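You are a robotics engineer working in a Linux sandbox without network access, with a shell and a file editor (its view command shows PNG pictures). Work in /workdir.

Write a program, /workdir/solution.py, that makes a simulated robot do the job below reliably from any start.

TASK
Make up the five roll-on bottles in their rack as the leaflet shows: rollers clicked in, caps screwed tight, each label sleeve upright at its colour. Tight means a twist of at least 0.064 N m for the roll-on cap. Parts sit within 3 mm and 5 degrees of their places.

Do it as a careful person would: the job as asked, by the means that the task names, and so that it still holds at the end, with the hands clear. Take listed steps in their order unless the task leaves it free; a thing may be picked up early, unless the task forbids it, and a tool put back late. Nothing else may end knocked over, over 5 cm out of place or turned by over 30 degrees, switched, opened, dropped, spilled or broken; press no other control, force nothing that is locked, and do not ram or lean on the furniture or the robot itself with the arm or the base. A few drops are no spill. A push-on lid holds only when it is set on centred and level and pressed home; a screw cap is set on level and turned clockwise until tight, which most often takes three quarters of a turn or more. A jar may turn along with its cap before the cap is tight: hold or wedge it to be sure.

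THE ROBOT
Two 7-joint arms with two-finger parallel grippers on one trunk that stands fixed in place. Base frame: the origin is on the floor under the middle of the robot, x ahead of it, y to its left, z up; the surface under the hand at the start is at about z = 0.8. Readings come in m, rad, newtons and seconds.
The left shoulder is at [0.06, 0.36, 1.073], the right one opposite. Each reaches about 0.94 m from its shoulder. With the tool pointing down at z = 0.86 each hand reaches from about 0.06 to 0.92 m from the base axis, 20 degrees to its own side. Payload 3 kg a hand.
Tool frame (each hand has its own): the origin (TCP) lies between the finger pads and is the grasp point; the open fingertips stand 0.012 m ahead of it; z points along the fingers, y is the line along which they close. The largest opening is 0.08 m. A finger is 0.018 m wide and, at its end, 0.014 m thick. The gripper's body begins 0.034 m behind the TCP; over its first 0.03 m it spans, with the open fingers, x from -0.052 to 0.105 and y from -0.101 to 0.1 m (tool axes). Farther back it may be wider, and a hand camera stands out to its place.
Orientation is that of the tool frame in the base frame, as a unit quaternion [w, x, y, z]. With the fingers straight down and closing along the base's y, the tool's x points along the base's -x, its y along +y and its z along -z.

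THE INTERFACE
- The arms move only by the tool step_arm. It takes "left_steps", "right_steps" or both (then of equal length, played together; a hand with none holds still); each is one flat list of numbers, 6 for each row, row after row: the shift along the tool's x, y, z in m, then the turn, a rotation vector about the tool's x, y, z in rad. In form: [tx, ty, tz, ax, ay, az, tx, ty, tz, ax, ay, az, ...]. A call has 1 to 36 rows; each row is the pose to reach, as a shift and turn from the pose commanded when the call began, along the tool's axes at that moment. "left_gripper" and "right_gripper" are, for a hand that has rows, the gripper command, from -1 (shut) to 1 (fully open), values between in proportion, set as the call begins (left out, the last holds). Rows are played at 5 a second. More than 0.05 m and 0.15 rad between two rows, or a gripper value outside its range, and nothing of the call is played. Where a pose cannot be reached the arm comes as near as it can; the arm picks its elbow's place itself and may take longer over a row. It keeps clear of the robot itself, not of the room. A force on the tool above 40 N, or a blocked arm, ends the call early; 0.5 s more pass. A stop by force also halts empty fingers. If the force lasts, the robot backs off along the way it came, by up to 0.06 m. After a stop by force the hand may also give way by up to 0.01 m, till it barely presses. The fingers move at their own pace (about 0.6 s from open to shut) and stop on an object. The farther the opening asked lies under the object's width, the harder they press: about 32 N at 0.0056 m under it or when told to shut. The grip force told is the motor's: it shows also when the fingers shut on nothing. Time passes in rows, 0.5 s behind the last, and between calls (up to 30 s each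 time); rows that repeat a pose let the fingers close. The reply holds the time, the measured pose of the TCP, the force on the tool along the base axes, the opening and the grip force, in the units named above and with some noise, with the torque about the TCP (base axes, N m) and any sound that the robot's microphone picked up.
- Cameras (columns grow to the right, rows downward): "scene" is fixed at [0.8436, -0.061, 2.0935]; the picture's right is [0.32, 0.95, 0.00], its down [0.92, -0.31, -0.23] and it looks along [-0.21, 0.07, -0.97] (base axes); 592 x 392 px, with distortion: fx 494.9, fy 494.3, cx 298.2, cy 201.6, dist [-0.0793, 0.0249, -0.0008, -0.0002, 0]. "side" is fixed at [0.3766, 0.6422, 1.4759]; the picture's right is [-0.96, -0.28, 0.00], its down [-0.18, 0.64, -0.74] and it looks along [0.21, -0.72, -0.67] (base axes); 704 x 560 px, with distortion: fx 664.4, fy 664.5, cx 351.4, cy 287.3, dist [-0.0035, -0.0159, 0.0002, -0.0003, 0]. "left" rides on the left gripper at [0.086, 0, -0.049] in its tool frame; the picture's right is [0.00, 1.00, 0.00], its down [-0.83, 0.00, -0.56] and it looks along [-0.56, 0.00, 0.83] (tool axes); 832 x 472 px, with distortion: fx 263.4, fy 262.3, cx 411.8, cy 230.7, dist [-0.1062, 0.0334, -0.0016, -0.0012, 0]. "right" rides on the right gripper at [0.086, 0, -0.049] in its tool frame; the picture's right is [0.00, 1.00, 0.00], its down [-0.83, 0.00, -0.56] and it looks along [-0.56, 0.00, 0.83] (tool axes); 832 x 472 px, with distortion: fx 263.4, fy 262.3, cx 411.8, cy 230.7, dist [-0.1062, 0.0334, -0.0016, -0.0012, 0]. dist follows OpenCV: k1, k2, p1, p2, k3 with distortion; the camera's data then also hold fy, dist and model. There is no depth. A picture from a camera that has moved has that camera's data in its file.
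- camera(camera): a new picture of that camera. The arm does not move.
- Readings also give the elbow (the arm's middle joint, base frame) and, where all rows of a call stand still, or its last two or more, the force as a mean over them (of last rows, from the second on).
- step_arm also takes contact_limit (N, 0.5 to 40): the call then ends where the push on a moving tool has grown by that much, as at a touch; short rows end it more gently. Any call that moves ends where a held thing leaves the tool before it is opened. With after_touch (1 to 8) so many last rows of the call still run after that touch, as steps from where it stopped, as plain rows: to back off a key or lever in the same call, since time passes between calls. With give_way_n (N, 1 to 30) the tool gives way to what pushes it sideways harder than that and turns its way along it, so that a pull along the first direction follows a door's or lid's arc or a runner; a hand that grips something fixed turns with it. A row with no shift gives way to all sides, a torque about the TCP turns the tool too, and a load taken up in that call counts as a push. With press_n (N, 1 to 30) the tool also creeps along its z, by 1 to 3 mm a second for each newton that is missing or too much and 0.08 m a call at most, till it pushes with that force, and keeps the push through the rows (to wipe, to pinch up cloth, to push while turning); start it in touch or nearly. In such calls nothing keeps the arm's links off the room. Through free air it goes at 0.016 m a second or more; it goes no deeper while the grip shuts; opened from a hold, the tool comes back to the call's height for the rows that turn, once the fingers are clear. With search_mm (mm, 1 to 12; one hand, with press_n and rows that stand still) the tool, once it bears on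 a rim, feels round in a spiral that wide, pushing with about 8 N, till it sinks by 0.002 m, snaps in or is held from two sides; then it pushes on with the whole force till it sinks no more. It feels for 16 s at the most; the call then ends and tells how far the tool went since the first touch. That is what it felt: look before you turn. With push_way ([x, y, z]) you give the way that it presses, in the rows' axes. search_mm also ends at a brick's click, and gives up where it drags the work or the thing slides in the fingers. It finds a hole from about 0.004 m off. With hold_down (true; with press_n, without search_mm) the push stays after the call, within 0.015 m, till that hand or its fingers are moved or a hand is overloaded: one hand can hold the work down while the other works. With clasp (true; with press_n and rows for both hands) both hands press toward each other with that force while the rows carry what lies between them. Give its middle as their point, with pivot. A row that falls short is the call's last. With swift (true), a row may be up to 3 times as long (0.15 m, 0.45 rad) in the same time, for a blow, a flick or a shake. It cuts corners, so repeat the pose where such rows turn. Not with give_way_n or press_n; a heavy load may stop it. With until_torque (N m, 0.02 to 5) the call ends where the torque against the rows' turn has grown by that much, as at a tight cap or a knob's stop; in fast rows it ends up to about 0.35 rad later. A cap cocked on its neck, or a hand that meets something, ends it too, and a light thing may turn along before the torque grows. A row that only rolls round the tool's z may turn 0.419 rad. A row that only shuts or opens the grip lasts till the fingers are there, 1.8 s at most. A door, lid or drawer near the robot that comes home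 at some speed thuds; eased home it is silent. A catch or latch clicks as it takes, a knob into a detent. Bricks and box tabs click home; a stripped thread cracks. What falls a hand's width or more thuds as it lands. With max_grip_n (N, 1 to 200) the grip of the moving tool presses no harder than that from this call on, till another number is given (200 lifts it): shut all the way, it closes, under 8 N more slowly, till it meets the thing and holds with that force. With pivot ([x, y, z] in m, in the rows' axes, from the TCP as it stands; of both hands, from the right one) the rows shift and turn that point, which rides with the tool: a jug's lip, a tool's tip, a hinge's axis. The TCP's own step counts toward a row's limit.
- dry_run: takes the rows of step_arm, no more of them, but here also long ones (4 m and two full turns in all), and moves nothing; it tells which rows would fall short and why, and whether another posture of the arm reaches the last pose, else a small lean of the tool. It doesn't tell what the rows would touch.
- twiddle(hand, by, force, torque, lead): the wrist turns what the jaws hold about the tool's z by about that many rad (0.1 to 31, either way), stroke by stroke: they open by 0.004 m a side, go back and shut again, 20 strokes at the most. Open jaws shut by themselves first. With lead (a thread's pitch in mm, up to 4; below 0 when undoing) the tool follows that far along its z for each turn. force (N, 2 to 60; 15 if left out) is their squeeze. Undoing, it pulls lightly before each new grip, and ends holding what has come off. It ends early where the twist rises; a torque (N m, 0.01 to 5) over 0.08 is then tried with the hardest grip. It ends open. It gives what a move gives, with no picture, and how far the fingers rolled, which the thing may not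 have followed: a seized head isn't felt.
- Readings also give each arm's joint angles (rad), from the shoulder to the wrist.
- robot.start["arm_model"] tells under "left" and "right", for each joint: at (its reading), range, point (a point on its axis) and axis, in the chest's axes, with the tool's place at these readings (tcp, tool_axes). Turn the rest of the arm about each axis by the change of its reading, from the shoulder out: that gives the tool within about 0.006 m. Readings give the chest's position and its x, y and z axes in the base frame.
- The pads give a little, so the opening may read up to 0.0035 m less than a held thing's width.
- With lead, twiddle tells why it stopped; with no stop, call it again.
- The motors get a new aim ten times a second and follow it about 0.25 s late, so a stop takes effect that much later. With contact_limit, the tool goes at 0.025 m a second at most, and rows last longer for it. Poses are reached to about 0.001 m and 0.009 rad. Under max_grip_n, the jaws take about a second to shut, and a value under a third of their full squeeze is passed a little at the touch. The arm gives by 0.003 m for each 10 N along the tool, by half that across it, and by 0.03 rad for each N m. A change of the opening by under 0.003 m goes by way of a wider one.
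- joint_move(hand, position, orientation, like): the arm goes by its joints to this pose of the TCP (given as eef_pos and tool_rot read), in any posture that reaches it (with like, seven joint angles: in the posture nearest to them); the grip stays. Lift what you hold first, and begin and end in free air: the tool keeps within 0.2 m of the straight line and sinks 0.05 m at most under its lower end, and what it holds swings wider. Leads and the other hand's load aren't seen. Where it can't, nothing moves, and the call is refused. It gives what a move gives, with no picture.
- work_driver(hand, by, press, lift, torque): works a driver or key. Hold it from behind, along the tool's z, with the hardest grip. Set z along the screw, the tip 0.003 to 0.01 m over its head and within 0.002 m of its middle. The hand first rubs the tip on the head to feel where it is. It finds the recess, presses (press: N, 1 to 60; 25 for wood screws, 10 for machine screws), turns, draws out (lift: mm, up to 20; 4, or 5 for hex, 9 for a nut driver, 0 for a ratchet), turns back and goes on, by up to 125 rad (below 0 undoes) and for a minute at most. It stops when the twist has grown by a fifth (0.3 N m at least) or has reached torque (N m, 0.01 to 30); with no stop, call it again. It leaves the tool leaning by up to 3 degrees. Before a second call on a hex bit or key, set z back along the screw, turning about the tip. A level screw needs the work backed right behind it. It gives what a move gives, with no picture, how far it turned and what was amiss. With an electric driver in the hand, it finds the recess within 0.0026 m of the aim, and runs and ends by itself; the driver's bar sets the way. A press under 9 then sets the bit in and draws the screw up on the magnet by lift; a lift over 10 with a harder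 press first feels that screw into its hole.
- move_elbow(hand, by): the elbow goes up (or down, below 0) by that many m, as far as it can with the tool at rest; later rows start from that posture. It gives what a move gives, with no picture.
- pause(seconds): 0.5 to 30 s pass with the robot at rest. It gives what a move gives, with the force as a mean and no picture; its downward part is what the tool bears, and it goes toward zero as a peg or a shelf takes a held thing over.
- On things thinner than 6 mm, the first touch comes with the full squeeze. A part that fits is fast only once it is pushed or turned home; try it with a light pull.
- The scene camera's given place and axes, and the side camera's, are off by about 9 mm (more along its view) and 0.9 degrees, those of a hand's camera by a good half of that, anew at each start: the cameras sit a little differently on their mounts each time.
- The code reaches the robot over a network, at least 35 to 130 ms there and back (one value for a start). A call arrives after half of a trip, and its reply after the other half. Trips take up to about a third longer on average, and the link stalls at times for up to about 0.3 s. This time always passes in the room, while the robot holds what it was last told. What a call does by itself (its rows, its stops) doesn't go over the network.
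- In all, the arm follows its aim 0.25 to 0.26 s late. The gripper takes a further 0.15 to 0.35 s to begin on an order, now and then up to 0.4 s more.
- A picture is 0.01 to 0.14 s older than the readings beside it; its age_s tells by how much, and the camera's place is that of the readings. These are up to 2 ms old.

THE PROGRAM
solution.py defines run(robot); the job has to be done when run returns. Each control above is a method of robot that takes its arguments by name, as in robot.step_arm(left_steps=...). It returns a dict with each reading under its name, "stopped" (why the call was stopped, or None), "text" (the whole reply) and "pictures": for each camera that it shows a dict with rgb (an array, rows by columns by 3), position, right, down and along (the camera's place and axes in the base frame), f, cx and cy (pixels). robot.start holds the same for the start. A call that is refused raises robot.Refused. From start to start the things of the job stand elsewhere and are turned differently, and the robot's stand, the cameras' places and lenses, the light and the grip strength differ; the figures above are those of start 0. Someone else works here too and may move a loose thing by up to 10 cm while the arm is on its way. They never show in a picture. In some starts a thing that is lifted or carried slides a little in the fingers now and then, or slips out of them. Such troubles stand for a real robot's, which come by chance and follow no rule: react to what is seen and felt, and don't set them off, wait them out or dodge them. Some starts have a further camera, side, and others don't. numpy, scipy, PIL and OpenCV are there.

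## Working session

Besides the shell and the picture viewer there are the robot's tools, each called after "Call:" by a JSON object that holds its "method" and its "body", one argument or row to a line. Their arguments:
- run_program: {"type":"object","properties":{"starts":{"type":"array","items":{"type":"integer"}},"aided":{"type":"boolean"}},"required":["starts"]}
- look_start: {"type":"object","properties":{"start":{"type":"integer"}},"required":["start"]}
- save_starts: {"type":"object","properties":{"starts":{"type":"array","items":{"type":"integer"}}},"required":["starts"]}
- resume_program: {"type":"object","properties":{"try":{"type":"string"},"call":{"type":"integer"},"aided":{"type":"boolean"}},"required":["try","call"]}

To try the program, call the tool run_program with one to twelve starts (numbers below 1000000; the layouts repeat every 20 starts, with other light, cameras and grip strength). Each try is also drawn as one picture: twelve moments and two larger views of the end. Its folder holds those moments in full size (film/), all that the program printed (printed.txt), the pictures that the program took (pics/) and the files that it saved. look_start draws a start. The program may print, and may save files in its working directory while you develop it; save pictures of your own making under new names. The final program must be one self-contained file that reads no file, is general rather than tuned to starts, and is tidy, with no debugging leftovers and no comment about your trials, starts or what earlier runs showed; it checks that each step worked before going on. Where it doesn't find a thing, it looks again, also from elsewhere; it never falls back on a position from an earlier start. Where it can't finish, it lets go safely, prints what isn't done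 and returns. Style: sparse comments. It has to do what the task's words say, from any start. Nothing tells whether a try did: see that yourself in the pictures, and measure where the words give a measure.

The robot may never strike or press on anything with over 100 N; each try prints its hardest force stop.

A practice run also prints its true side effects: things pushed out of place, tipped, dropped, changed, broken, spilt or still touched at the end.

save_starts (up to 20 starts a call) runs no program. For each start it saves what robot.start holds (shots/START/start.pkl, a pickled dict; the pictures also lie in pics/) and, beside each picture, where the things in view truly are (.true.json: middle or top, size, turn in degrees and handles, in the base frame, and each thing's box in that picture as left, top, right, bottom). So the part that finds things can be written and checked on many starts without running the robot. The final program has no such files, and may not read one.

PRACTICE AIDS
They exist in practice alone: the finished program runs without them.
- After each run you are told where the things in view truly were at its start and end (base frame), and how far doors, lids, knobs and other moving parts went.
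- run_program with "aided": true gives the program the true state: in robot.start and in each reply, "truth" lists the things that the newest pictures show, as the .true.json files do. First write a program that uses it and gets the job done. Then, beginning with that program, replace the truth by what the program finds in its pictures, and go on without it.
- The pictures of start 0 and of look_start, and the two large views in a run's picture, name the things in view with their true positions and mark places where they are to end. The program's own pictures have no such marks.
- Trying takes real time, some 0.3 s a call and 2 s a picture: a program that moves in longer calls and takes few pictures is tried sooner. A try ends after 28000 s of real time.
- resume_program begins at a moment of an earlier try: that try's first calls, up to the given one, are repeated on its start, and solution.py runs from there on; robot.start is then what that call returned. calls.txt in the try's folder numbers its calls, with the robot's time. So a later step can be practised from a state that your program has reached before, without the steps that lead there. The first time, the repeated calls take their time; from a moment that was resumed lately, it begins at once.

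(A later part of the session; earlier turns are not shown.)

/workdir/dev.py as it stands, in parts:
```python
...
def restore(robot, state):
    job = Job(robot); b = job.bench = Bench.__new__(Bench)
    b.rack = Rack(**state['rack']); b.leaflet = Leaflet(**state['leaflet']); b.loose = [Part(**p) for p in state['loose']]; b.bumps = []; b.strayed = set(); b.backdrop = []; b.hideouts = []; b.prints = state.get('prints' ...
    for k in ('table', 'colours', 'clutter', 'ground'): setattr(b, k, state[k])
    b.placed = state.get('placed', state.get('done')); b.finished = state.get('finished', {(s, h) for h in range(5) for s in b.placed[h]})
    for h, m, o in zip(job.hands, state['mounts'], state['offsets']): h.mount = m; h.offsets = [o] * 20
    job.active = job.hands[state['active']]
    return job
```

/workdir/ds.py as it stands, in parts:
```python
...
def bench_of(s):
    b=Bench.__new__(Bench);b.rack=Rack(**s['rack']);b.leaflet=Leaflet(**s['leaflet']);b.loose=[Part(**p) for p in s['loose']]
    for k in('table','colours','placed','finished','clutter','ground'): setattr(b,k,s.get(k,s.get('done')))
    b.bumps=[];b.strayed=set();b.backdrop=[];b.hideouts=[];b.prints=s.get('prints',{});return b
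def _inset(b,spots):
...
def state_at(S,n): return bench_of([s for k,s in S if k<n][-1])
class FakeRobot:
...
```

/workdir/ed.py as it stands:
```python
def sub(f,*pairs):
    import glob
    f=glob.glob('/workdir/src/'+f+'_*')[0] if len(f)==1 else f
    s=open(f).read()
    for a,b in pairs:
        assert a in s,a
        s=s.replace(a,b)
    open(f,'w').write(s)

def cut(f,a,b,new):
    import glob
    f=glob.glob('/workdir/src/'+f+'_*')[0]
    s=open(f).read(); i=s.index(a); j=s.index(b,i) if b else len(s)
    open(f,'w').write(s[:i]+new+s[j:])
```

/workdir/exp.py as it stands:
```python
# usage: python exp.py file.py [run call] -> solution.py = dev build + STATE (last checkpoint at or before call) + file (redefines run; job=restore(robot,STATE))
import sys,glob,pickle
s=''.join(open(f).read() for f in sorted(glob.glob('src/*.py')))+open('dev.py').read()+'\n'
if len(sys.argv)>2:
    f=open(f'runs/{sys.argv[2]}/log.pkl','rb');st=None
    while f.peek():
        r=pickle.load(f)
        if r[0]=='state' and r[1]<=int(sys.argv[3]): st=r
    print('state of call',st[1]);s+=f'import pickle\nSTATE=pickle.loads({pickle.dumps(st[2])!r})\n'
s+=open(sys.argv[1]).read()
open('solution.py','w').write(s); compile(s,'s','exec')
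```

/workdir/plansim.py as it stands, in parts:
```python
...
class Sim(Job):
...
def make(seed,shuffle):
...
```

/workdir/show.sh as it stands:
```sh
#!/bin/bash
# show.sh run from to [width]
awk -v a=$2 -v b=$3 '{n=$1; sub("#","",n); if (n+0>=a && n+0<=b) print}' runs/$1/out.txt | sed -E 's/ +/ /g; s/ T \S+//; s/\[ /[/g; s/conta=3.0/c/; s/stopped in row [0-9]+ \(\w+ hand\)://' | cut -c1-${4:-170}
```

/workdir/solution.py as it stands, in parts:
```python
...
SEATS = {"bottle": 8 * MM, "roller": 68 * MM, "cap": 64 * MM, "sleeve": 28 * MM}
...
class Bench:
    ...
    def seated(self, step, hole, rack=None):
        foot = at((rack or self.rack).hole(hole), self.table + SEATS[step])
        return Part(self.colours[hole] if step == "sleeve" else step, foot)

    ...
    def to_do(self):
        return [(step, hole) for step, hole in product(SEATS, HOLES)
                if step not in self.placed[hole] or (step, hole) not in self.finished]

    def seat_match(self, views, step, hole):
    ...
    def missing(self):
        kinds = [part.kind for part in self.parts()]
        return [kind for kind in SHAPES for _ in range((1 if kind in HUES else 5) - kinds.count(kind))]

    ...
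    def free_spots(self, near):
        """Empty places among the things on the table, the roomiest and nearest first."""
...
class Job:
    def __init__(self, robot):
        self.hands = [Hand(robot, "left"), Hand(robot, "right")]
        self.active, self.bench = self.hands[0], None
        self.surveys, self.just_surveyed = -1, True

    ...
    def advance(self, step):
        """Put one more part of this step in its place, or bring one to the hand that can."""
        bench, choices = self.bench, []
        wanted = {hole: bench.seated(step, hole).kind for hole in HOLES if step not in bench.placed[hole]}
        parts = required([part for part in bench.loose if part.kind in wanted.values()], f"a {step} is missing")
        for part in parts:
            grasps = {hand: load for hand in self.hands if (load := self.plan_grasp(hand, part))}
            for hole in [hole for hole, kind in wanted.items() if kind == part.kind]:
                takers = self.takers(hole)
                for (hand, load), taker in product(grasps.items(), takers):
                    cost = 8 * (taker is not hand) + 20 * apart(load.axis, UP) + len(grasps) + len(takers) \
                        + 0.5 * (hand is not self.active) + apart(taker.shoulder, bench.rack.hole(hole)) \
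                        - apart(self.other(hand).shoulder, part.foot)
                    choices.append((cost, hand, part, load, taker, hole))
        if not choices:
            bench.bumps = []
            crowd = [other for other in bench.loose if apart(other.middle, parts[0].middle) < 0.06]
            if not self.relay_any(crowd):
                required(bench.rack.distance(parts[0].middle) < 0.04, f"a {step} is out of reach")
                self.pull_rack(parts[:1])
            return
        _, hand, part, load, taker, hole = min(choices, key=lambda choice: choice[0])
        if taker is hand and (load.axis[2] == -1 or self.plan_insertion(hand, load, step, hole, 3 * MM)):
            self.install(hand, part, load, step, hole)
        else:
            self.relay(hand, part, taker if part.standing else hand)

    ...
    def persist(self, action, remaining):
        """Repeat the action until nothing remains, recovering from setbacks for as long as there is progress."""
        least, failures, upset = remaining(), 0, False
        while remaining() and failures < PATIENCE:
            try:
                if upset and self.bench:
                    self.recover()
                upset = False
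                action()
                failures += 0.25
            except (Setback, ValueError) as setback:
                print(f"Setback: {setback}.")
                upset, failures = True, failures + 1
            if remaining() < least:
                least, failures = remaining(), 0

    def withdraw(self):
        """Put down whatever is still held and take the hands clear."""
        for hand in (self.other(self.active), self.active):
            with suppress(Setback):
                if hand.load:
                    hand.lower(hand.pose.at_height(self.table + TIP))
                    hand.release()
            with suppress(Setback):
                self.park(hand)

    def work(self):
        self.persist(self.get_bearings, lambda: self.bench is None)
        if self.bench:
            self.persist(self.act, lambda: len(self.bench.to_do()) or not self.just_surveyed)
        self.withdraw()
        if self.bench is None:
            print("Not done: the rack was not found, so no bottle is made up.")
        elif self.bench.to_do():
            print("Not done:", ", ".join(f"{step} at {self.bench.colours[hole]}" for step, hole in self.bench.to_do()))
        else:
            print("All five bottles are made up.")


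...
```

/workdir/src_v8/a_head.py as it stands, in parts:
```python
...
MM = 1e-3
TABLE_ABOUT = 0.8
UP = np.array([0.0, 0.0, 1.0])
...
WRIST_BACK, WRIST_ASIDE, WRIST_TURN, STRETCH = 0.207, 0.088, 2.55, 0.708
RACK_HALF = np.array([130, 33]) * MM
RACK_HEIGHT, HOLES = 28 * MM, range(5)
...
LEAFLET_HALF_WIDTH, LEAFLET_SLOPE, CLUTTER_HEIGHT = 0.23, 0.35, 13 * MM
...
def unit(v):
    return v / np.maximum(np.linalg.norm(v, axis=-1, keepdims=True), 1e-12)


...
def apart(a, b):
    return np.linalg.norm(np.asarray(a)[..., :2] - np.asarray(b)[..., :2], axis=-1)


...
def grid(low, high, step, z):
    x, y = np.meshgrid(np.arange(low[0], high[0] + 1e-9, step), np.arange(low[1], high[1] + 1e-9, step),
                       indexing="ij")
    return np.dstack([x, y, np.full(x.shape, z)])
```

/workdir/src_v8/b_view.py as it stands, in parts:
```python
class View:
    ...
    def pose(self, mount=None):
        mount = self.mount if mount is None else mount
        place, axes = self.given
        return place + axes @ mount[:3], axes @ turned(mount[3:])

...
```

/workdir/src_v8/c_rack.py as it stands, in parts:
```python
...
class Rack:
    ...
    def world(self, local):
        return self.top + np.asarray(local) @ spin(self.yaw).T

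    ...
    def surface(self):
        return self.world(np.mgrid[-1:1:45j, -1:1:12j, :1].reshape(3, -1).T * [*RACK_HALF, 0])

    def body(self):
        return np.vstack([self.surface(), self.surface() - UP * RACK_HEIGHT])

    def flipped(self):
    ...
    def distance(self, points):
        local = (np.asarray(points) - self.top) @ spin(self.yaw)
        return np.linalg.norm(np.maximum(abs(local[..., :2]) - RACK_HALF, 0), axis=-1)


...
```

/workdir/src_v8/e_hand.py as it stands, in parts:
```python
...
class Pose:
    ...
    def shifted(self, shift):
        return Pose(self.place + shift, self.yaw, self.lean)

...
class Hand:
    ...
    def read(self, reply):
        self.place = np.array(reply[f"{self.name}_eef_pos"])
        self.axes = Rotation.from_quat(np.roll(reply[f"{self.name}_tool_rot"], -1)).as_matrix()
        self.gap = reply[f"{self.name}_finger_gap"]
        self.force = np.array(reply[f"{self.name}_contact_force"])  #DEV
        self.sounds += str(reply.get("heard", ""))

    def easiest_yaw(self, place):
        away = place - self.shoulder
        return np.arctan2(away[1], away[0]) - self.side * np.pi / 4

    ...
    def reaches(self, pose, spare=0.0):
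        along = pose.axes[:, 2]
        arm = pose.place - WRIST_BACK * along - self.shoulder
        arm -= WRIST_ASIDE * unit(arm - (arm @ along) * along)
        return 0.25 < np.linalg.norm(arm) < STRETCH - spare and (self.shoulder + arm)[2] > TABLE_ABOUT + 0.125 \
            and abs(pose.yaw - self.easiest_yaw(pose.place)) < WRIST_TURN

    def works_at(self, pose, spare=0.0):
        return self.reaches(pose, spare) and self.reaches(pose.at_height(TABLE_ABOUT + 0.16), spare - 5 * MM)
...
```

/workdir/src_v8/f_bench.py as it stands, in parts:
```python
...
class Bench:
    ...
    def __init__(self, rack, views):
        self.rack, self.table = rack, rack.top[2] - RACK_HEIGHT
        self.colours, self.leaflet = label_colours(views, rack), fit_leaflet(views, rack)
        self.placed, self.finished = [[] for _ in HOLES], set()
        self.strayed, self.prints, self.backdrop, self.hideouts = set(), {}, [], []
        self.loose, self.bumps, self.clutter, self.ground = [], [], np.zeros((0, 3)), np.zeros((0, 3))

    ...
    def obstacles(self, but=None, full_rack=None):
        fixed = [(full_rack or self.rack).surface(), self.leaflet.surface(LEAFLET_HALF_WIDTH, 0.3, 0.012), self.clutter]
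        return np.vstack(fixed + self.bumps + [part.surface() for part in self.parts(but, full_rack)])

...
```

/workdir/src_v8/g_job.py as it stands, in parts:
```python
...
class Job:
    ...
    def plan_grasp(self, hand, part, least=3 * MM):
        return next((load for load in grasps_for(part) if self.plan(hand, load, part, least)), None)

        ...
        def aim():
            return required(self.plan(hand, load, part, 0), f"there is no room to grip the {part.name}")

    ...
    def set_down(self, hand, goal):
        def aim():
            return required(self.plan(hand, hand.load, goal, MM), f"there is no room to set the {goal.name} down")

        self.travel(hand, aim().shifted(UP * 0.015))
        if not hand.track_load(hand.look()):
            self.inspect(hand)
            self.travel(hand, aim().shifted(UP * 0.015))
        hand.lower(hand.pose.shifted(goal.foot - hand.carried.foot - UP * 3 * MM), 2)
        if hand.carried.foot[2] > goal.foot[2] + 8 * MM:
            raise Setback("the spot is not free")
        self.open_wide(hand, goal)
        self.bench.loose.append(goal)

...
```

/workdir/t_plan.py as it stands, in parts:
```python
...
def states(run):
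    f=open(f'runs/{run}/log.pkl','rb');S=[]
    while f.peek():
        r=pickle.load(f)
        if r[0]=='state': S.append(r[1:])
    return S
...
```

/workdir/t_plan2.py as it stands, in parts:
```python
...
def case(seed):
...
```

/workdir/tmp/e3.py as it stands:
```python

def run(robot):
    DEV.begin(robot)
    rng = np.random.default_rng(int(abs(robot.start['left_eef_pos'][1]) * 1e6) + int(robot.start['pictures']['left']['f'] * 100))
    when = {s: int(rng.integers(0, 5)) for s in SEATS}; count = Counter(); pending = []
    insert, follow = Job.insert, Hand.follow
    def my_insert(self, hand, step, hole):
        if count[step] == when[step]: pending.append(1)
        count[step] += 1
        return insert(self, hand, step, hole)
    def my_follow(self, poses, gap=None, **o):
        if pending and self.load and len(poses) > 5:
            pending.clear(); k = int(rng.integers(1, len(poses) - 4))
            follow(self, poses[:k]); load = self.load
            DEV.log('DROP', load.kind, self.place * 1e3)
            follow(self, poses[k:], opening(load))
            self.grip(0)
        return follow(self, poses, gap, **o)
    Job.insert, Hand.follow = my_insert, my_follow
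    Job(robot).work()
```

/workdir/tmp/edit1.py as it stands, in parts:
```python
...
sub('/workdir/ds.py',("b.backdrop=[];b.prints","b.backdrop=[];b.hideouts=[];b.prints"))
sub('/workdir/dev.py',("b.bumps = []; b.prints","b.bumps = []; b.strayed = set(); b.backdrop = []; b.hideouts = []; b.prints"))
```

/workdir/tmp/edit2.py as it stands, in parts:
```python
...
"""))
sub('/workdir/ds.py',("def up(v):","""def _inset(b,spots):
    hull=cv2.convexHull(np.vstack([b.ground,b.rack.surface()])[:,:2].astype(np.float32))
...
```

```bash
cd /workdir && ./show.sh 037_start159 125 131 200 | grep -v found;  ./show.sh 037_start159 148 156 200 | grep -v found; ./show.sh 037_start159 203 211 200 | grep -v found; ./show.sh 037_start159 228 245 200 | grep -v found; grep -E "leaflet|calibrated" runs/037_start159/out.txt;  ./show.sh 037_start142 309 324 200 | grep -v found; grep "found roller" runs/037_start142/out.txt | tail -3
```

```text
#125 p31 rack [-1.06 -0.01 0. ] -0.24
#125 p31 seated bottle 3 0.84
#125 p31 RELAY left roller [753.83 256.16 800.2 ] [713.32 282.25 800.2 ]
 126 t236 l [754.3 256.1 924.9] 0.52 0.00 F [-0.5 0.7 0.3] g23.1
#127 p32 sight roller [753.55 255.67 800.2 ] [-0.28 -0.49 0. ] 1.04
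 128 t238 l [752.8 255.3 842.6] 0.52 -0.00 F [-0.6 0.2 0. ] g23.1
 129 t239 l [753.1 254.7 840.1] 0.52 -0.00 F [-0.1 0.6 -0.1] g23.1 c  CONTACT
#130 p33 between roller 1.07
#130 p33 SETBACK something is in the way at the roller
 131 t241 l [753.1 254.7 840.1] 0.52 -0.00 F [0.2 0.4 0. ] g27.0
#148 p41 rack [0.72 -1.12 0. ] -0.43
#148 p41 RELAY left roller [753.66 256.13 800.2 ] [703.32 282.43 800.2 ]
 149 t296 r [421. -421.4 1071.5] -0.00 0.00 F [0.3 -0.1 -1.4] g79.9
 150 t300 l [755. 260.3 939.2] -0.73 0.54 F [0. -0.5 0.1] g22.4
#151 p42 sight roller [753.56 255.7 800.2 ] [-0.1 -0.43 0. ] 1.04
 152 t302 l [753.8 253.6 843.2] -0.73 0.55 F [-0.5 0. -0.2] g22.4
 153 t303 l [753.6 255.5 844.1] -0.73 0.55 F [1.5 0.2 -0.2] g22.4
 154 t304 l [753. 255.7 835.2] -0.73 0.55 F [-0.4 0.5 0.2] g22.4 c  CONTACT
#155 p43 between roller 0.89
#155 p43 SETBACK something is in the way at the roller
 156 t306 l [752.9 255.7 835.1] -0.73 0.55 F [-0.3 0.1 -1. ] g26.3 MOVED roll-on bottle[0.732, 0.198, 0.842] y135 t0
#203 p61 rack [-0.19 0.12 0. ] -0.05
#203 p61 RELAY left roller [753.42 256.39 800.2 ] [713.09 282.41 800.2 ]
 204 t428 r [421.4 -420.4 1071.5] 0.00 -0.00 F [0.6 0.4 0.7] g79.9
 205 t432 l [752.1 257.1 933.1] -0.63 0.35 F [-0.2 0.8 0.7] g22.3
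#206 p62 sight roller [753.54 255.63 800.2 ] [0.12 -0.76 0. ] 1.12
 207 t434 l [752.9 256.5 845.8] -0.63 0.35 F [-0.6 -0.3 -0.4] g22.3
 208 t435 l [753.8 255.3 844.9] -0.63 0.36 F [-0.4 0.9 0.4] g22.3
 209 t437 l [753.8 255. 834.4] -0.63 0.35 F [-0.4 0.3 -0.7] g22.3 c  CONTACT
#210 p63 between roller 0.97
#210 p63 SETBACK something is in the way at the roller
 211 t438 l [754.1 255.2 834.8] -0.63 0.35 F [0.7 -0.2 0.2] g26.3
#228 p71 rack [-0.5 -1.77 0. ] 0.09
#228 p71 RELAY left roller [753.65 256.14 800.2 ] [713.09 282.37 800.2 ]
 229 t471 r [419.7 -420.3 1072.8] 0.00 0.00 F [0.2 -0.1 -0.4] g79.9
 230 t474 l [755.3 255.2 924.5] 0.31 -0.00 F [-0.1 0.2 -0.3] g22.5
#231 p72 sight roller [753.51 255.96 800.2 ] [-0.14 -0.18 0. ] 1.04
 232 t476 l [753.1 257. 843. ] 0.31 0.00 F [0.7 0.1 -1.3] g22.5
 233 t477 l [754.4 255.5 845. ] 0.31 -0.00 F [-0.5 -0.3 -0.8] g22.5
 234 t478 l [752.7 255.7 844.1] 0.31 0.00 F [-0.2 -0.2 0.1] g22.5
 235 t480 l [753.8 256.5 826.5] 0.32 0.00 F [0.1 0.5 -0.5] g22.5 c
#236 p73 between roller 0.97
 237 t481 l [753.1 255.9 826.4] 0.32 0.00 F [0.6 -0.4 -0.1] g22.5
 238 t483 l [753.1 255.9 826.4] 0.32 0.00 F [0.4 0.4 -0.6] g13.9
#238 p73 load [-0.41 0. 26.2 ] [-0. 0. -1.] 13.9
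 239 t486 l [713.7 282.7 937.1] -0.31 0.00 F [0.6 0.9 0.3] g14.0
 240 t490 l [710.3 282.3 841.1] -0.32 0.00 F [0.5 0.3 0.3] g14.0 c
#241 p74 held roller 0.16 0.89 14.0
 242 t492 l [714. 282.7 826.4] -0.32 -0.01 F [0.3 -0.2 0.9] g13.9 conta=2  CONTACT
 243 t495 l [714. 282.6 826.4] -0.32 -0.01 F [0.7 0. 0.4] g39.8
#243 p74 INSTALL left bottle 4 [699.44 78.57 828.2 ] [-0. 0. -1.]
 244 t498 l [698.6 78. 922.4] -0.00 0.00 F [-0.1 0.2 0.8] g31.0 ttle[0 1 -60] y-118 t0
#245 p75 sight bottle [699.89 78.81 828.2 ] [0.46 0.24 0. ] 1.04
#20 p7 calibrated left [ 2.32 -3.27 -8.39  4.95  7.75 -4.01] [727.77 100.01 828.2 ] 270.12
#37 p15 calibrated right [-2.29  3.09  4.35  2.16 -7.93 -3.49] [727.82  99.81 828.2 ] 269.9
#37 p15 leaflet [ 71.   0. -28.] 0.0
 309 t536 l [739.5 21.1 922.9] -0.00 -0.01 F [0.4 0. -0.2] g50.3 ttle[0 1 -81] y-27 t0
#310 p71 rack [0.01 -0.18 0. ] -0.04
#310 p71 seated roller 1 0.78
#310 p71 PULL [0. -14. 0.]
 311 t539 l [741.1 -28.9 922.2] 0.30 0.00 F [0.3 0.5 0.3] g31.4 ttle[0 1 -80] y26 t0
 312 t540 l [740.7 -27.4 918.5] 0.30 0.00 F [-0.2 0.6 0.2] g31.4 c ttle[0 -1 -77] y26 t0
#313 p72 rack [-0.04 0.08 0. ] 0.02
 314 t541 l [743.3 -27.1 903. ] 0.30 0.00 F [-0.5 -0.7 -0.6] g31.4 ttle[-2 -1 -61] y26 t0
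 315 t542 l [742.4 -29.8 902.5] 0.30 0.00 F [0.2 0.1 0.8] g31.4 ttle[-1 2 -60] y26 t0
 316 t543 l [741.4 -27.6 903.1] 0.30 -0.01 F [0.7 0.7 0. ] g31.4 ttle[0 0 -61] y26 t0
 317 t544 l [741.7 -28.2 903.9] 0.31 0.00 F [0.3 -0.1 0.1] g31.4 ttle[-1 0 -62] y26 t0
 318 t547 l [741.3 -29.4 868.9] 0.30 -0.00 F [-0.3 -0.9 0. ] g31.4 c ttle[0 1 -27] y26 t0
 319 t549 l [741.4 -29.4 869.2] 0.30 -0.00 F [-0.8 0. 0.2] g22.7 ttle[0 0 -27] y26 t2
 320 t550 l [742.9 -40.7 869.4] 0.30 0.00 F [0.4 3. 4.1] g22.7 conta=15 ttle[0 1 -27] y26 t2 MOVED bottle rack[0.735, -0.039, 0.814] y-88 t0 MOVED roll-on bottle[0.746, -0.138, 0.842] y-137 t0 MOVED r
 321 t553 l [742.9 -40.6 869.4] 0.30 0.00 F [0.2 0.6 -0.2] g30.7 ttle[0 2 -27] y26 t0
 322 t554 l [743. -40.8 921.8] 0.30 0.00 F [-0.2 -0.6 1.5] g30.7 ttle[0 2 -80] y26 t0
#323 p73 rack [1.22 3.61 0. ] -0.09
#323 p73 SETBACK a roller is out of reach
 324 t556 l [743. -40.7 921.3] 0.30 0.00 F [0.2 -0.3 -0.8] g34.5 ttle[0 2 -79] y26 t0
#398 p105 found roller [759.64 144.15 808.  ] [ 0.58 -0.81  0.  ] 0.85 0.98
#417 p113 found roller [759.64 144.09 808.  ] [ 0.6 -0.8  0. ] 0.85 1.1
#436 p121 found roller [759.8  144.31 808.  ] [ 0.59 -0.81  0.  ] 0.85 1.08
```

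```bash
cd /workdir && cat > tmp/edit3.py <<'E'
exec(open('ed.py').read())
sub('c',("""    def body(self):
        return np.vstack([self.surface(), self.surface() - UP * RACK_HEIGHT])
""","""    def rim(self):
        points = grid(-RACK_HALF, RACK_HALF, 2 * MM, 0)
        return self.world(np.vstack([points[0], points[-1], points[:, 0], points[:, -1]]))

    def body(self):
        return np.vstack([self.rim(), self.rim() - UP * RACK_HEIGHT])
"""))
sub('f',("""        fixed = [(full_rack or self.rack).surface(), self.leaflet.surface(LEAFLET_HALF_WIDTH, 0.3, 0.012), self.clutter]
""","""        rack = full_rack or self.rack
        fixed = [rack.surface(), rack.rim(), self.leaflet.surface(LEAFLET_HALF_WIDTH, 0.3, 0.012), self.clutter]
"""))
sub('e',("""        arm = pose.place - WRIST_BACK * along - self.shoulder
        arm -= WRIST_ASIDE * unit(arm - (arm @ along) * along)
        return 0.25 < np.linalg.norm(arm) < STRETCH - spare and (self.shoulder + arm)[2] > TABLE_ABOUT + 0.125 \\
            and abs(pose.yaw - self.easiest_yaw(pose.place)) < WRIST_TURN
""","""        arm = pose.place - WRIST_BACK * along - self.shoulder
        clear_of_other_hand = apart(self.shoulder + arm, self.home.place * [1, -1, 1]) > 0.18
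        arm -= WRIST_ASIDE * unit(arm - (arm @ along) * along)
        return 0.25 < np.linalg.norm(arm) < STRETCH - spare and (self.shoulder + arm)[2] > TABLE_ABOUT + 0.125 \\
            and abs(pose.yaw - self.easiest_yaw(pose.place)) < WRIST_TURN and clear_of_other_hand
"""))
E
python - < tmp/edit3.py
cat > tmp/q10.py <<'E'
exec(open('t_plan.py').read())
for run,n,x in (('037_start142',330,.75),('037_start159',125,.75)):
    b=state_at(states(run),n+1);j=Sim(FakeRobot());j.bench=b
    p=[p for p in b.loose if p.kind=='roller' and p.foot[0]>x][0];r=b.rack
    b.loose=[q for q in b.loose if q.kind!='bottle'];b.placed=[['bottle','roller'] for h in HOLES]
    print(p.middle*1e3,p.axis,b.rack.distance(p.middle),b.leaflet.distance(p.middle))
    for dy in range(0,41,4):
        b.rack=Rack(r.top+[0,-dy*MM,0],r.yaw)
        print(dy,[[int(bool(j.plan_grasp(h,p,l*MM))) for l in (3,.5)] for h in j.hands])
E
export OMP_NUM_THREADS=1 OPENBLAS_NUM_THREADS=1; python - 0 20 < plansim.py > tmp/ps.txt & python - < tmp/q10.py; wait; cat tmp/ps.txt
```

```text
[766.59 134.03 808.  ] [ 0.56 -0.83  0.  ] 0.042164275665818235 0.019598244118500974
0 [[0, 0], [0, 0]]
4 [[0, 0], [0, 0]]
8 [[0, 0], [0, 0]]
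12 [[0, 0], [0, 0]]
16 [[0, 0], [0, 0]]
20 [[0, 0], [0, 0]]
24 [[0, 0], [0, 0]]
28 [[0, 0], [0, 0]]
32 [[0, 0], [0, 0]]
36 [[0, 0], [0, 0]]
40 [[0, 0], [0, 0]]
[753.83 256.16 812.2 ] [0. 0. 1.] 0.02610069634650561 0.04498564441319419
0 [[0, 1], [0, 0]]
4 [[1, 1], [0, 0]]
8 [[1, 1], [0, 0]]
12 [[1, 1], [0, 0]]
16 [[1, 1], [0, 0]]
20 [[1, 1], [0, 0]]
24 [[1, 1], [0, 0]]
28 [[1, 1], [0, 0]]
32 [[1, 1], [0, 0]]
36 [[1, 1], [0, 0]]
40 [[1, 1], [0, 0]]
0 ok spare 29 relays 0 range 29 pulls [] 3s 
1 ok spare 29 relays 0 range 29 pulls [] 3s 
2 ok spare 9 relays 0 range 15 pulls [] 3s 
3 ok spare -21 relays 3 range 30 pulls [(31, 0)] 11s 
4 ok spare -8 relays 4 range 23 pulls [(17, 0)] 13s 
5 ok spare 26 relays 0 range 20 pulls [] 4s 
6 ok spare 29 relays 0 range 28 pulls [] 3s 
7 ok spare 15 relays 1 range 16 pulls [] 5s 
8 ok spare 14 relays 1 range 15 pulls [] 5s 
9 ok spare -16 relays 1 range 30 pulls [(26, 0)] 8s 
10 ok spare -10 relays 0 range 29 pulls [(19, 0)] 16s 
11 ok spare 12 relays 0 range 15 pulls [] 3s 
12 ok spare 11 relays 0 range 15 pulls [] 3s 
13 ok spare 21 relays 0 range 19 pulls [] 7s 
14 ok spare 29 relays 0 range 28 pulls [] 4s 
15 ok spare 27 relays 0 range 25 pulls [] 3s 
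16 ok spare -11 relays 3 range 30 pulls [(20, 0)] 7s 
17 ok spare -16 relays 3 range 30 pulls [(26, 0)] 9s 
18 ok spare -16 relays 5 range 30 pulls [(25, 0)] 12s 
19 ok spare 28 relays 0 range 29 pulls [(19, 9)] 32s 
```

```bash
cd /workdir && cat > tmp/edit4.py <<'E'
exec(open('ed.py').read())
sub('f',("self.placed, self.finished = [[] for _ in HOLES], set()","self.placed, self.finished, self.deferred = [[] for _ in HOLES], set(), set()"),
("""        return [(step, hole) for step, hole in product(SEATS, HOLES)
                if step not in self.placed[hole] or (step, hole) not in self.finished]
""","""        return [(step, hole) for step, hole in product(SEATS, HOLES) if hole not in self.deferred
                and (step not in self.placed[hole] or (step, hole) not in self.finished)]
"""))
sub('g',("self.surveys, self.just_surveyed = -1, True","self.surveys, self.just_surveyed, self.upset = -1, True, False"),
("""        wanted = {hole: bench.seated(step, hole).kind for hole in HOLES if step not in bench.placed[hole]}
""","""        wanted = {hole: bench.seated(step, hole).kind for hole in HOLES if (step, hole) in bench.to_do()}
"""),
("least, failures, upset = remaining(), 0, False","least, failures = remaining(), 0"),
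("if upset and self.bench:","if self.upset and self.bench:"),
("                upset = False\n","                self.upset = False\n"),
("upset, failures = True, failures + 1","self.upset, failures = True, failures + 1"),
("""    def withdraw(self):""",'''    def assemble(self):
        """Work through the steps; if some bottles are stuck at one, make up the others and then come back to them."""
        def remaining():
            return len(self.bench.to_do()) or not self.just_surveyed

        self.persist(self.act, remaining)
        left = self.bench.to_do()
        for deferred in ({hole for step, hole in left if step == left[0][0]}, set()):
            self.bench.deferred = deferred
            self.persist(self.act, remaining)

    def withdraw(self):'''),
("            self.persist(self.act, lambda: len(self.bench.to_do()) or not self.just_surveyed)\n","            self.assemble()\n"))
sub('/workdir/ds.py',("b.hideouts=[];","b.hideouts=[];b.deferred=set();"))
sub('/workdir/dev.py',("b.hideouts = [];","b.hideouts = []; b.deferred = set();"))
E
python - < tmp/edit4.py && python build.py final && python lint.py; cp tmp/final_033.py solution.py
cat > tmp/q10.py <<'E'
import sys;C=sys.argv[1:];sys.argv=sys.argv[:1]
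exec(open('t_plan2.py').read())
for seed in map(int,C):
    j,step,p,mode,hit=case(seed);o=io.StringIO()
    with contextlib.redirect_stdout(o): j.work()
    print(seed,step,dict(Counter(o.getvalue().split('\n'))),flush=True)
for seed,step,hole in product((0,3,2),('bottle','roller','cap'),(0,2)):
    j=make(seed,False);b=j.bench;p=[p for p in b.loose if p.kind==step][0];b.loose.remove(p);o=io.StringIO()
    def survey(j=j,b=b,p=p):
        j.just_surveyed=True
        if b.deferred and not b.to_do() and b.missing(): p.foot=b.free_spots(p.foot)[0];b.loose.append(p)
    j.survey=survey
    if hole: continue
    with contextlib.redirect_stdout(o): j.work()
    print(seed,step,j.range,dict(Counter(o.getvalue().split('\n'))),flush=True)
E
export OMP_NUM_THREADS=1 OPENBLAS_NUM_THREADS=1; timeout 500 python - 20 70 < plansim.py > tmp/ps.txt & timeout 500 python - 10 41 49 < tmp/q10.py; wait; grep -c ok tmp/ps.txt; grep -E "FAIL|\{" tmp/ps.txt | cut -c1-260
```

```text
1589 lines
unused globals {'hole', 'SLEEVE', 'run'}
unused attrs {'__init__'}
unknown attrs set()
long lines []
10 roller {'Setback: a roller is out of reach.': 14, 'Not done: roller at blue, cap at blue, sleeve at blue': 1, '': 1}
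41 roller {'Setback: a roller is out of reach.': 14, 'Not done: roller at green, cap at green, sleeve at green': 1, '': 1}
49 cap {'Setback: a cap is out of reach.': 7, 'All five bottles are made up.': 1, '': 1}
0 bottle 29 {'Setback: a bottle is missing.': 7, 'All five bottles are made up.': 1, '': 1}
0 roller 29 {'Setback: a roller is missing.': 7, 'All five bottles are made up.': 1, '': 1}
0 cap 29 {'Setback: a cap is missing.': 7, 'All five bottles are made up.': 1, '': 1}
3 bottle 30 {'Setback: a bottle is missing.': 7, 'All five bottles are made up.': 1, '': 1}
3 roller 30 {'Setback: a roller is missing.': 7, 'All five bottles are made up.': 1, '': 1}
3 cap 30 {'Setback: a cap is missing.': 7, 'All five bottles are made up.': 1, '': 1}
2 bottle 15 {'Setback: a bottle is missing.': 7, 'All five bottles are made up.': 1, '': 1}
2 roller 15 {'Setback: a roller is missing.': 7, 'All five bottles are made up.': 1, '': 1}
2 cap 15 {'Setback: a cap is missing.': 7, 'All five bottles are made up.': 1, '': 1}
44
57 FAIL spare -99 relays 0 range 99 pulls [] 4s {'Setback: the rack is out of reach.': 14, 'Not done: bottle at purple, bottle at green, bottle at yello': 1}
```

```bash
cd /workdir && for s in 140 141 144 148 153 156 158 159; do echo == $s; grep -E "^#.*(INSPECT|FREED|LEFT RACK|FELL|GONE|DROP)|SETBACK.*(where|between|sleeve)" runs/037_start$s/out.txt | tr -s ' ' | cut -c1-150; grep -E "^#.* short " runs/037_start$s/out.txt | awk '$4>3.5{printf "%s short %s; ", $1,$4}'; grep -E "^#.* seated " runs/037_start$s/out.txt | awk '$6<0.55{printf "%s %s %s; ", $1,$4,$6}'; echo; done
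```

```text
== 140
#128 p35 INSPECT [ 0.12 0. 47.6 ] [ 0. 0. -1.] [ 0.72 -0.14 63.11] [ 0. -0. -1.] 0.76 0.88
#151 p39 DROP bottle [698.8 178.4 935.6]
#172 p48 SETBACK the bottle is not where it was seen
#222 p62 DROP roller [ 661.8 -282.5 930.1]
#520 p100 DROP cap [636.9 -88.7 935.5]
#742 p125 SETBACK the purple sleeve is not between the fingers
#841 p147 DROP pink [618.9 -14.3 867.8]
#843 p147 SETBACK the pink sleeve is not in the fingers
#97 short 18.7; #119 short 36.1; #122 short 36.0; 
== 141
#63 p25 DROP bottle [713.2 391.2 910.3]
#238 p60 DROP roller [680.4 -59.5 888.7]
#289 p74 SETBACK the roller is not between the fingers
#540 p107 DROP cap [ 599.4 -133.1 893.5]
#800 p137 DROP yellow [624. -12.7 912.6]
#802 p137 SETBACK the yellow sleeve is not in the fingers
#828 p147 SETBACK the yellow sleeve is not in the fingers
#122 short 17.9; 
== 144
#95 p25 DROP bottle [782.8 350.6 909.6]
#241 p58 SETBACK the roller is not between the fingers
#370 p84 DROP roller [584.3 6.6 848.3]
#556 p109 DROP cap [ 585. -104.2 869.9]
#879 p150 DROP yellow [697.1 -91.7 934.8]
#881 p150 SETBACK the yellow sleeve is not in the fingers

== 148
#132 p32 DROP bottle [593.1 181.5 966.5]
#257 p58 SETBACK the roller is not between the fingers
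#308 p72 DROP roller [645.2 52. 908. ]
#740 p109 DROP cap [697.3 -82.9 940.2]
#933 p138 DROP green [564.9 140.3 935.9]
#935 p138 SETBACK the green sleeve is not in the fingers

== 153
#96 p29 DROP bottle [571.8 159.6 958.4]
#202 p55 DROP roller [595.1 77.1 886.3]
#503 p92 SETBACK the cap is not between the fingers
#602 p106 DROP cap [740.1 -83.9 936.8]
#740 p127 DROP yellow [659.2 -35.4 936.6]
#742 p127 SETBACK the yellow sleeve is not in the fingers

== 156
#149 p35 DROP bottle [701.4 255.5 959.4]
#200 p50 INSPECT [-0.28 0. 47.1 ] [ 0. 0. -1.] [-0.28 0.38 47.23] [ 0. -0. -1.] 0.91 0.91
#268 p62 DROP roller [589.3 305.5 933.3]
#717 p121 DROP cap [ 669.6 -136.6 914.8]
#916 p154 DROP yellow [660.4 -35.6 907.6]
#918 p154 SETBACK the yellow sleeve is not in the fingers
#130 short 18.6; #189 short 18.8; #194 short 18.4; 
== 158
#72 p23 SETBACK the pink sleeve is not in the fingers
#147 p42 DROP bottle [726.9 176.4 957.1]
#338 p82 DROP roller [626.2 207.4 841.9]
#453 p107 DROP cap [ 759.6 -193.1 936.4]
#936 p162 DROP blue [670.6 128.3 913.5]
#938 p162 SETBACK the blue sleeve is not in the fingers

== 159
#184 p53 DROP bottle [690. 108.4 958.2]
#295 p84 DROP roller [546.5 295.3 930.8]
#321 p94 SETBACK the roller is not between the fingers
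#452 p123 DROP cap [607.3 -69.4 937.7]
#864 p169 DROP pink [634.8 102.9 933.8]
#866 p169 SETBACK the pink sleeve is not in the fingers
```

```bash
cd /workdir && ./show.sh 037_start140 106 135 150 | grep -v found;  ./show.sh 037_start156 183 207 150 | grep -v found; ./show.sh 037_start158 66 72 170 | grep -v found
```

```text
#106 p29 sight bottle [626.46 267.35 800.3 ] [0.32 0.4 0. ] 0.71
 107 t191 l [626.4 269.8 890.5] 0.00 0.01 F [1. -0.1 -0.2] g31.1 ttle[0 -3 -56] y-54 t0
 108 t192 l [625.3 266.5 888.3] -0.01 -0.00 F [0. 1. 0.] g31.1 ttle[1 1 -54] y-54 t0
 109 t193 l [626.7 267.4 888.4] 0.00 -0.00 F [0.4 1.2 1. ] g31.1 ttle[-1 0 -54] y-54 t0
 110 t196 l [625.5 266.5 847.9] 0.00 0.00 F [0.4 0.3 -0.2] g31.1 c ttle[1 1 -14] y-54 t0
#111 p30 between bottle 0.8
 112 t197 l [625.6 266.8 849. ] 0.00 -0.00 F [0.9 0. 0.3] g31.1 ttle[0 0 -15] y-54 t0
 113 t198 l [626.5 267.3 848. ] -0.01 0.01 F [0.3 -0.3 -0.2] g31.1 ttle[0 0 -14] y-54 t0
 114 t200 l [626.5 267.3 847.9] -0.01 0.01 F [0.3 0.6 -0.3] g23.0 ttle[0 0 -14] y-54 t0
#114 p30 load [0.12 0. 47.6 ] [-0. 0. -1.] 23.0
 115 t204 l [719.1 2.1 962.1] 0.63 -0.00 F [-0.3 0.4 -0.2] g22.6 ttle[-1 -1 -30] y-20 t0
 116 t207 l [718.3 -2.8 892.4] 0.63 -0.00 F [-0.4 -0.1 0. ] g22.6 c ttle[0 -1 -30] y-20 t0
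#117 p31 rack [-0.33 0.18 0. ] -0.01
#117 p31 held bottle -1.36 0.47 22.6
 118 t209 l [718.4 -2.4 892. ] 0.63 -0.00 F [0.6 -0.2 0.7] g22.6 c  CONTACT ttle[0 -1 -30] y-20 t0
#119 p32 held bottle -0.33 0.56 22.6
#119 p32 short 36.1
 120 t210 l [718.6 -2.2 895. ] 0.63 -0.00 F [0. -0.1 -0.4] g22.6 ttle[-1 -1 -30] y-20 t0
 121 t211 l [717.8 -2.6 891.9] 0.63 0.00 F [1.2 0.5 -0.9] g22.6 c  CONTACT ttle[-1 0 -30] y-20 t0
#122 p33 held bottle -0.05 0.51 22.6
#122 p33 short 36.0
 123 t212 l [717.9 -2.2 894.3] 0.63 -0.00 F [0.2 0.6 -1.1] g22.6 ttle[-1 -1 -30] y-21 t0
 124 t216 l [601.2 59.8 967.9] -0.80 -0.00 F [-0.6 0.7 -0.5] g22.6 ttle[0 1 -30] y-102 t0
 125 t220 r [600.7 -130.4 999.6] 1.50 -0.00 F [0.5 1. 0.1] g80.0 MOVED roll-on bottle[0.601, 0.061, 0.938] y-102 t0
 126 t221 l [601.4 60.2 967.9] -0.80 -0.00 F [-0.5 0.4 -0.4] g22.6 ttle[0 1 -30] y-102 t0
#128 p35 INSPECT [0.12 0. 47.6 ] [0. 0. -1.] [0.72 -0.14 63.11] [0. -0. -1.] 0.76 0.88
 129 t225 r [419.7 -420.9 1071.8] -0.00 -0.00 F [-1.4 -0.1 -1. ] g80.0
 130 t229 l [715.4 1.1 973. ] 0.62 -0.01 F [0. -0.6 -0.7] g22.6 ttle[-1 -1 -30] y-21 t0
 131 t232 l [720.5 -0.5 909.9] 0.63 0.00 F [-0.1 0.1 -0.7] g22.6 c ttle[-1 0 -30] y-20 t0
#132 p36 rack [0.17 -0.19 0. ] 0.01
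#132 p36 held bottle -0.02 0.83 22.6
 133 t234 l [717.9 0.7 893.9] 0.63 -0.00 F [-0.5 -0.5 -0.8] g22.6 c ttle[-1 -1 -30] y-20 t0
 134 t235 l [717.9 0.8 894. ] 0.63 -0.00 F [-0.2 0.5 0.2] g22.6 ttle[-1 -1 -30] y-20 t0
 135 t236 l [718.6 -0.4 893.4] 0.62 -0.00 F [-0.2 0. -1.2] g22.6 ttle[-1 -1 -29] y-21 t0
#183 p46 rack [0.1 0.05 0. ] 0.03
#183 p46 held bottle 0.22 1.02 23.0
 184 t332 l [770.2 67.9 878.3] 0.73 0.00 F [-0.1 -0.3 -0.3] g23.0 c ttle[0 0 -13] y82 t0
 185 t333 l [770.1 69.1 877.1] 0.73 0.00 F [0.9 0.9 -0.4] g23.0 ttle[0 0 -13] y82 t0
 186 t334 l [769.9 68.7 877.6] 0.74 -0.00 F [-0.2 -0.3 -0.6] g23.0 ttle[-1 -1 -13] y83 t0
 187 t335 l [770.6 68.9 877.7] 0.74 -0.00 F [-0.9 0.5 -0.3] g23.0 ttle[-1 -1 -14] y83 t0
 188 t336 l [771.7 68.2 874. ] 0.73 0.00 F [0.2 -0.5 -0.7] g23.0 c  CONTACT ttle[0 0 -13] y82 t1
#189 p47 held bottle 0.28 1.1 23.0
#189 p47 short 18.8
 190 t337 l [771.9 67.4 880.2] 0.73 -0.01 F [0.5 -0.5 0.3] g23.0 ttle[0 0 -13] y82 t0
 191 t338 l [770.6 70. 877.3] 0.74 0.01 F [0.3 -0.5 -0.7] g23.0 c ttle[0 0 -13] y83 t1
 192 t340 l [770.6 68.6 877.1] 0.73 -0.01 F [-0.1 -0.5 -1. ] g23.0 ttle[-1 -1 -13] y82 t0
 193 t341 l [769.6 68.5 873.6] 0.73 -0.01 F [-0.7 -0.2 -0.5] g23.0 c  CONTACT ttle[-1 -1 -14] y82 t0
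#194 p48 held bottle -0.26 0.97 23.0
#194 p48 short 18.4
 195 t342 l [769.2 68. 878.9] 0.73 -0.01 F [-0.1 0.3 -0.5] g23.0 ttle[0 0 -13] y82 t0
 196 t346 l [654.8 59.8 966.5] -0.79 0.00 F [0.1 0.6 -0.2] g23.0 ttle[0 0 -14] y-10 t0
 197 t350 r [655.2 -128.4 998.4] 1.50 0.00 F [0.4 -0.3 0. ] g79.8 MOVED roll-on bottle[0.655, 0.06, 0.953] y-11 t0
 198 t351 l [654.9 59.7 966.4] -0.80 0.00 F [0.6 -0.8 -0.5] g23.0 ttle[0 0 -13] y-11 t0
#200 p50 INSPECT [-0.28 0. 47.1 ] [0. 0. -1.] [-0.28 0.38 47.23] [0. -0. -1.] 0.91 0.91
 201 t356 r [418.9 -421.3 1071.8] -0.00 0.00 F [-0.3 0.3 -0.4] g79.8
 202 t359 l [771.1 69.1 956.7] 0.73 -0.00 F [0.7 1. 0. ] g23.0 ttle[0 0 -14] y77 t0
 203 t363 l [769.3 67.5 895.1] 0.74 0.00 F [0.3 -0.4 -0.3] g23.0 c ttle[0 -1 -13] y77 t0
#204 p51 rack [-0.49 0.16 0. ] -0.06
#204 p51 held bottle 0.27 0.97 23.0
 205 t365 l [771.1 69.9 876.6] 0.74 0.00 F [-0.6 0. -0.1] g23.0 c ttle[0 -1 -14] y77 t0
 206 t366 l [769.8 68.9 876.9] 0.74 -0.01 F [-1.2 0.1 -0.2] g23.0 ttle[-1 -1 -13] y77 t0
 207 t368 l [769.7 68. 855.3] 0.73 -0.00 F [-0.9 -0.2 1.6] g23.0 c  CONTACT ttle[0 0 -13] y77 t0
#207 p51 short -0.03
#66 p22 sight pink [702.01 7.25 800.1 ] [0.5 0.04 0. ] 1.03
 67 t146 l [702.7 7.2 847.3] 0.00 0.00 F [0.2 -0.6 -0.3] g35.9 eeve[-1 0 -34] y-77 t0
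 68 t147 l [700.4 7. 823.8] -0.01 -0.00 F [1. -0.3 -0.1] g35.9 c eeve[2 0 -11] y-77 t0
#69 p23 between pink 1.09
 70 t149 l [702.2 7.5 824.3] 0.00 0.00 F [0. 0.9 -0.2] g35.9 eeve[0 0 -11] y-77 t0
 71 t150 l [702.1 7.5 824.2] 0.00 0.00 F [0.3 1. 0.2] g27.7 eeve[0 1 -11] y-76 t0
#71 p23 load [0.13 0. 24.1 ] [-0. 0. -1.] 27.7
 72 t153 l [663.9 49.6 906.9] 0.00 -0.00 F [0.1 -0.6 -0.6] g0.3 eeve[1 -15 -94] y-73 t0
#72 p23 SETBACK the pink sleeve is not in the fingers
```

```bash
cd /workdir && python - <<'E'
exec(open('ed.py').read())
sub('g',("aim().shifted(UP * 0.015)","aim().shifted(UP * 0.02)"))
E
rm -rf src_v9; cp -r src src_v9 && python exp.py tmp/e3.py && python lint.py | head -3
```

```text
unused globals {'hole', 'restore', 'SLEEVE', 'run'}
unused attrs {'__init__', 'cpu'}
unknown attrs set()
```

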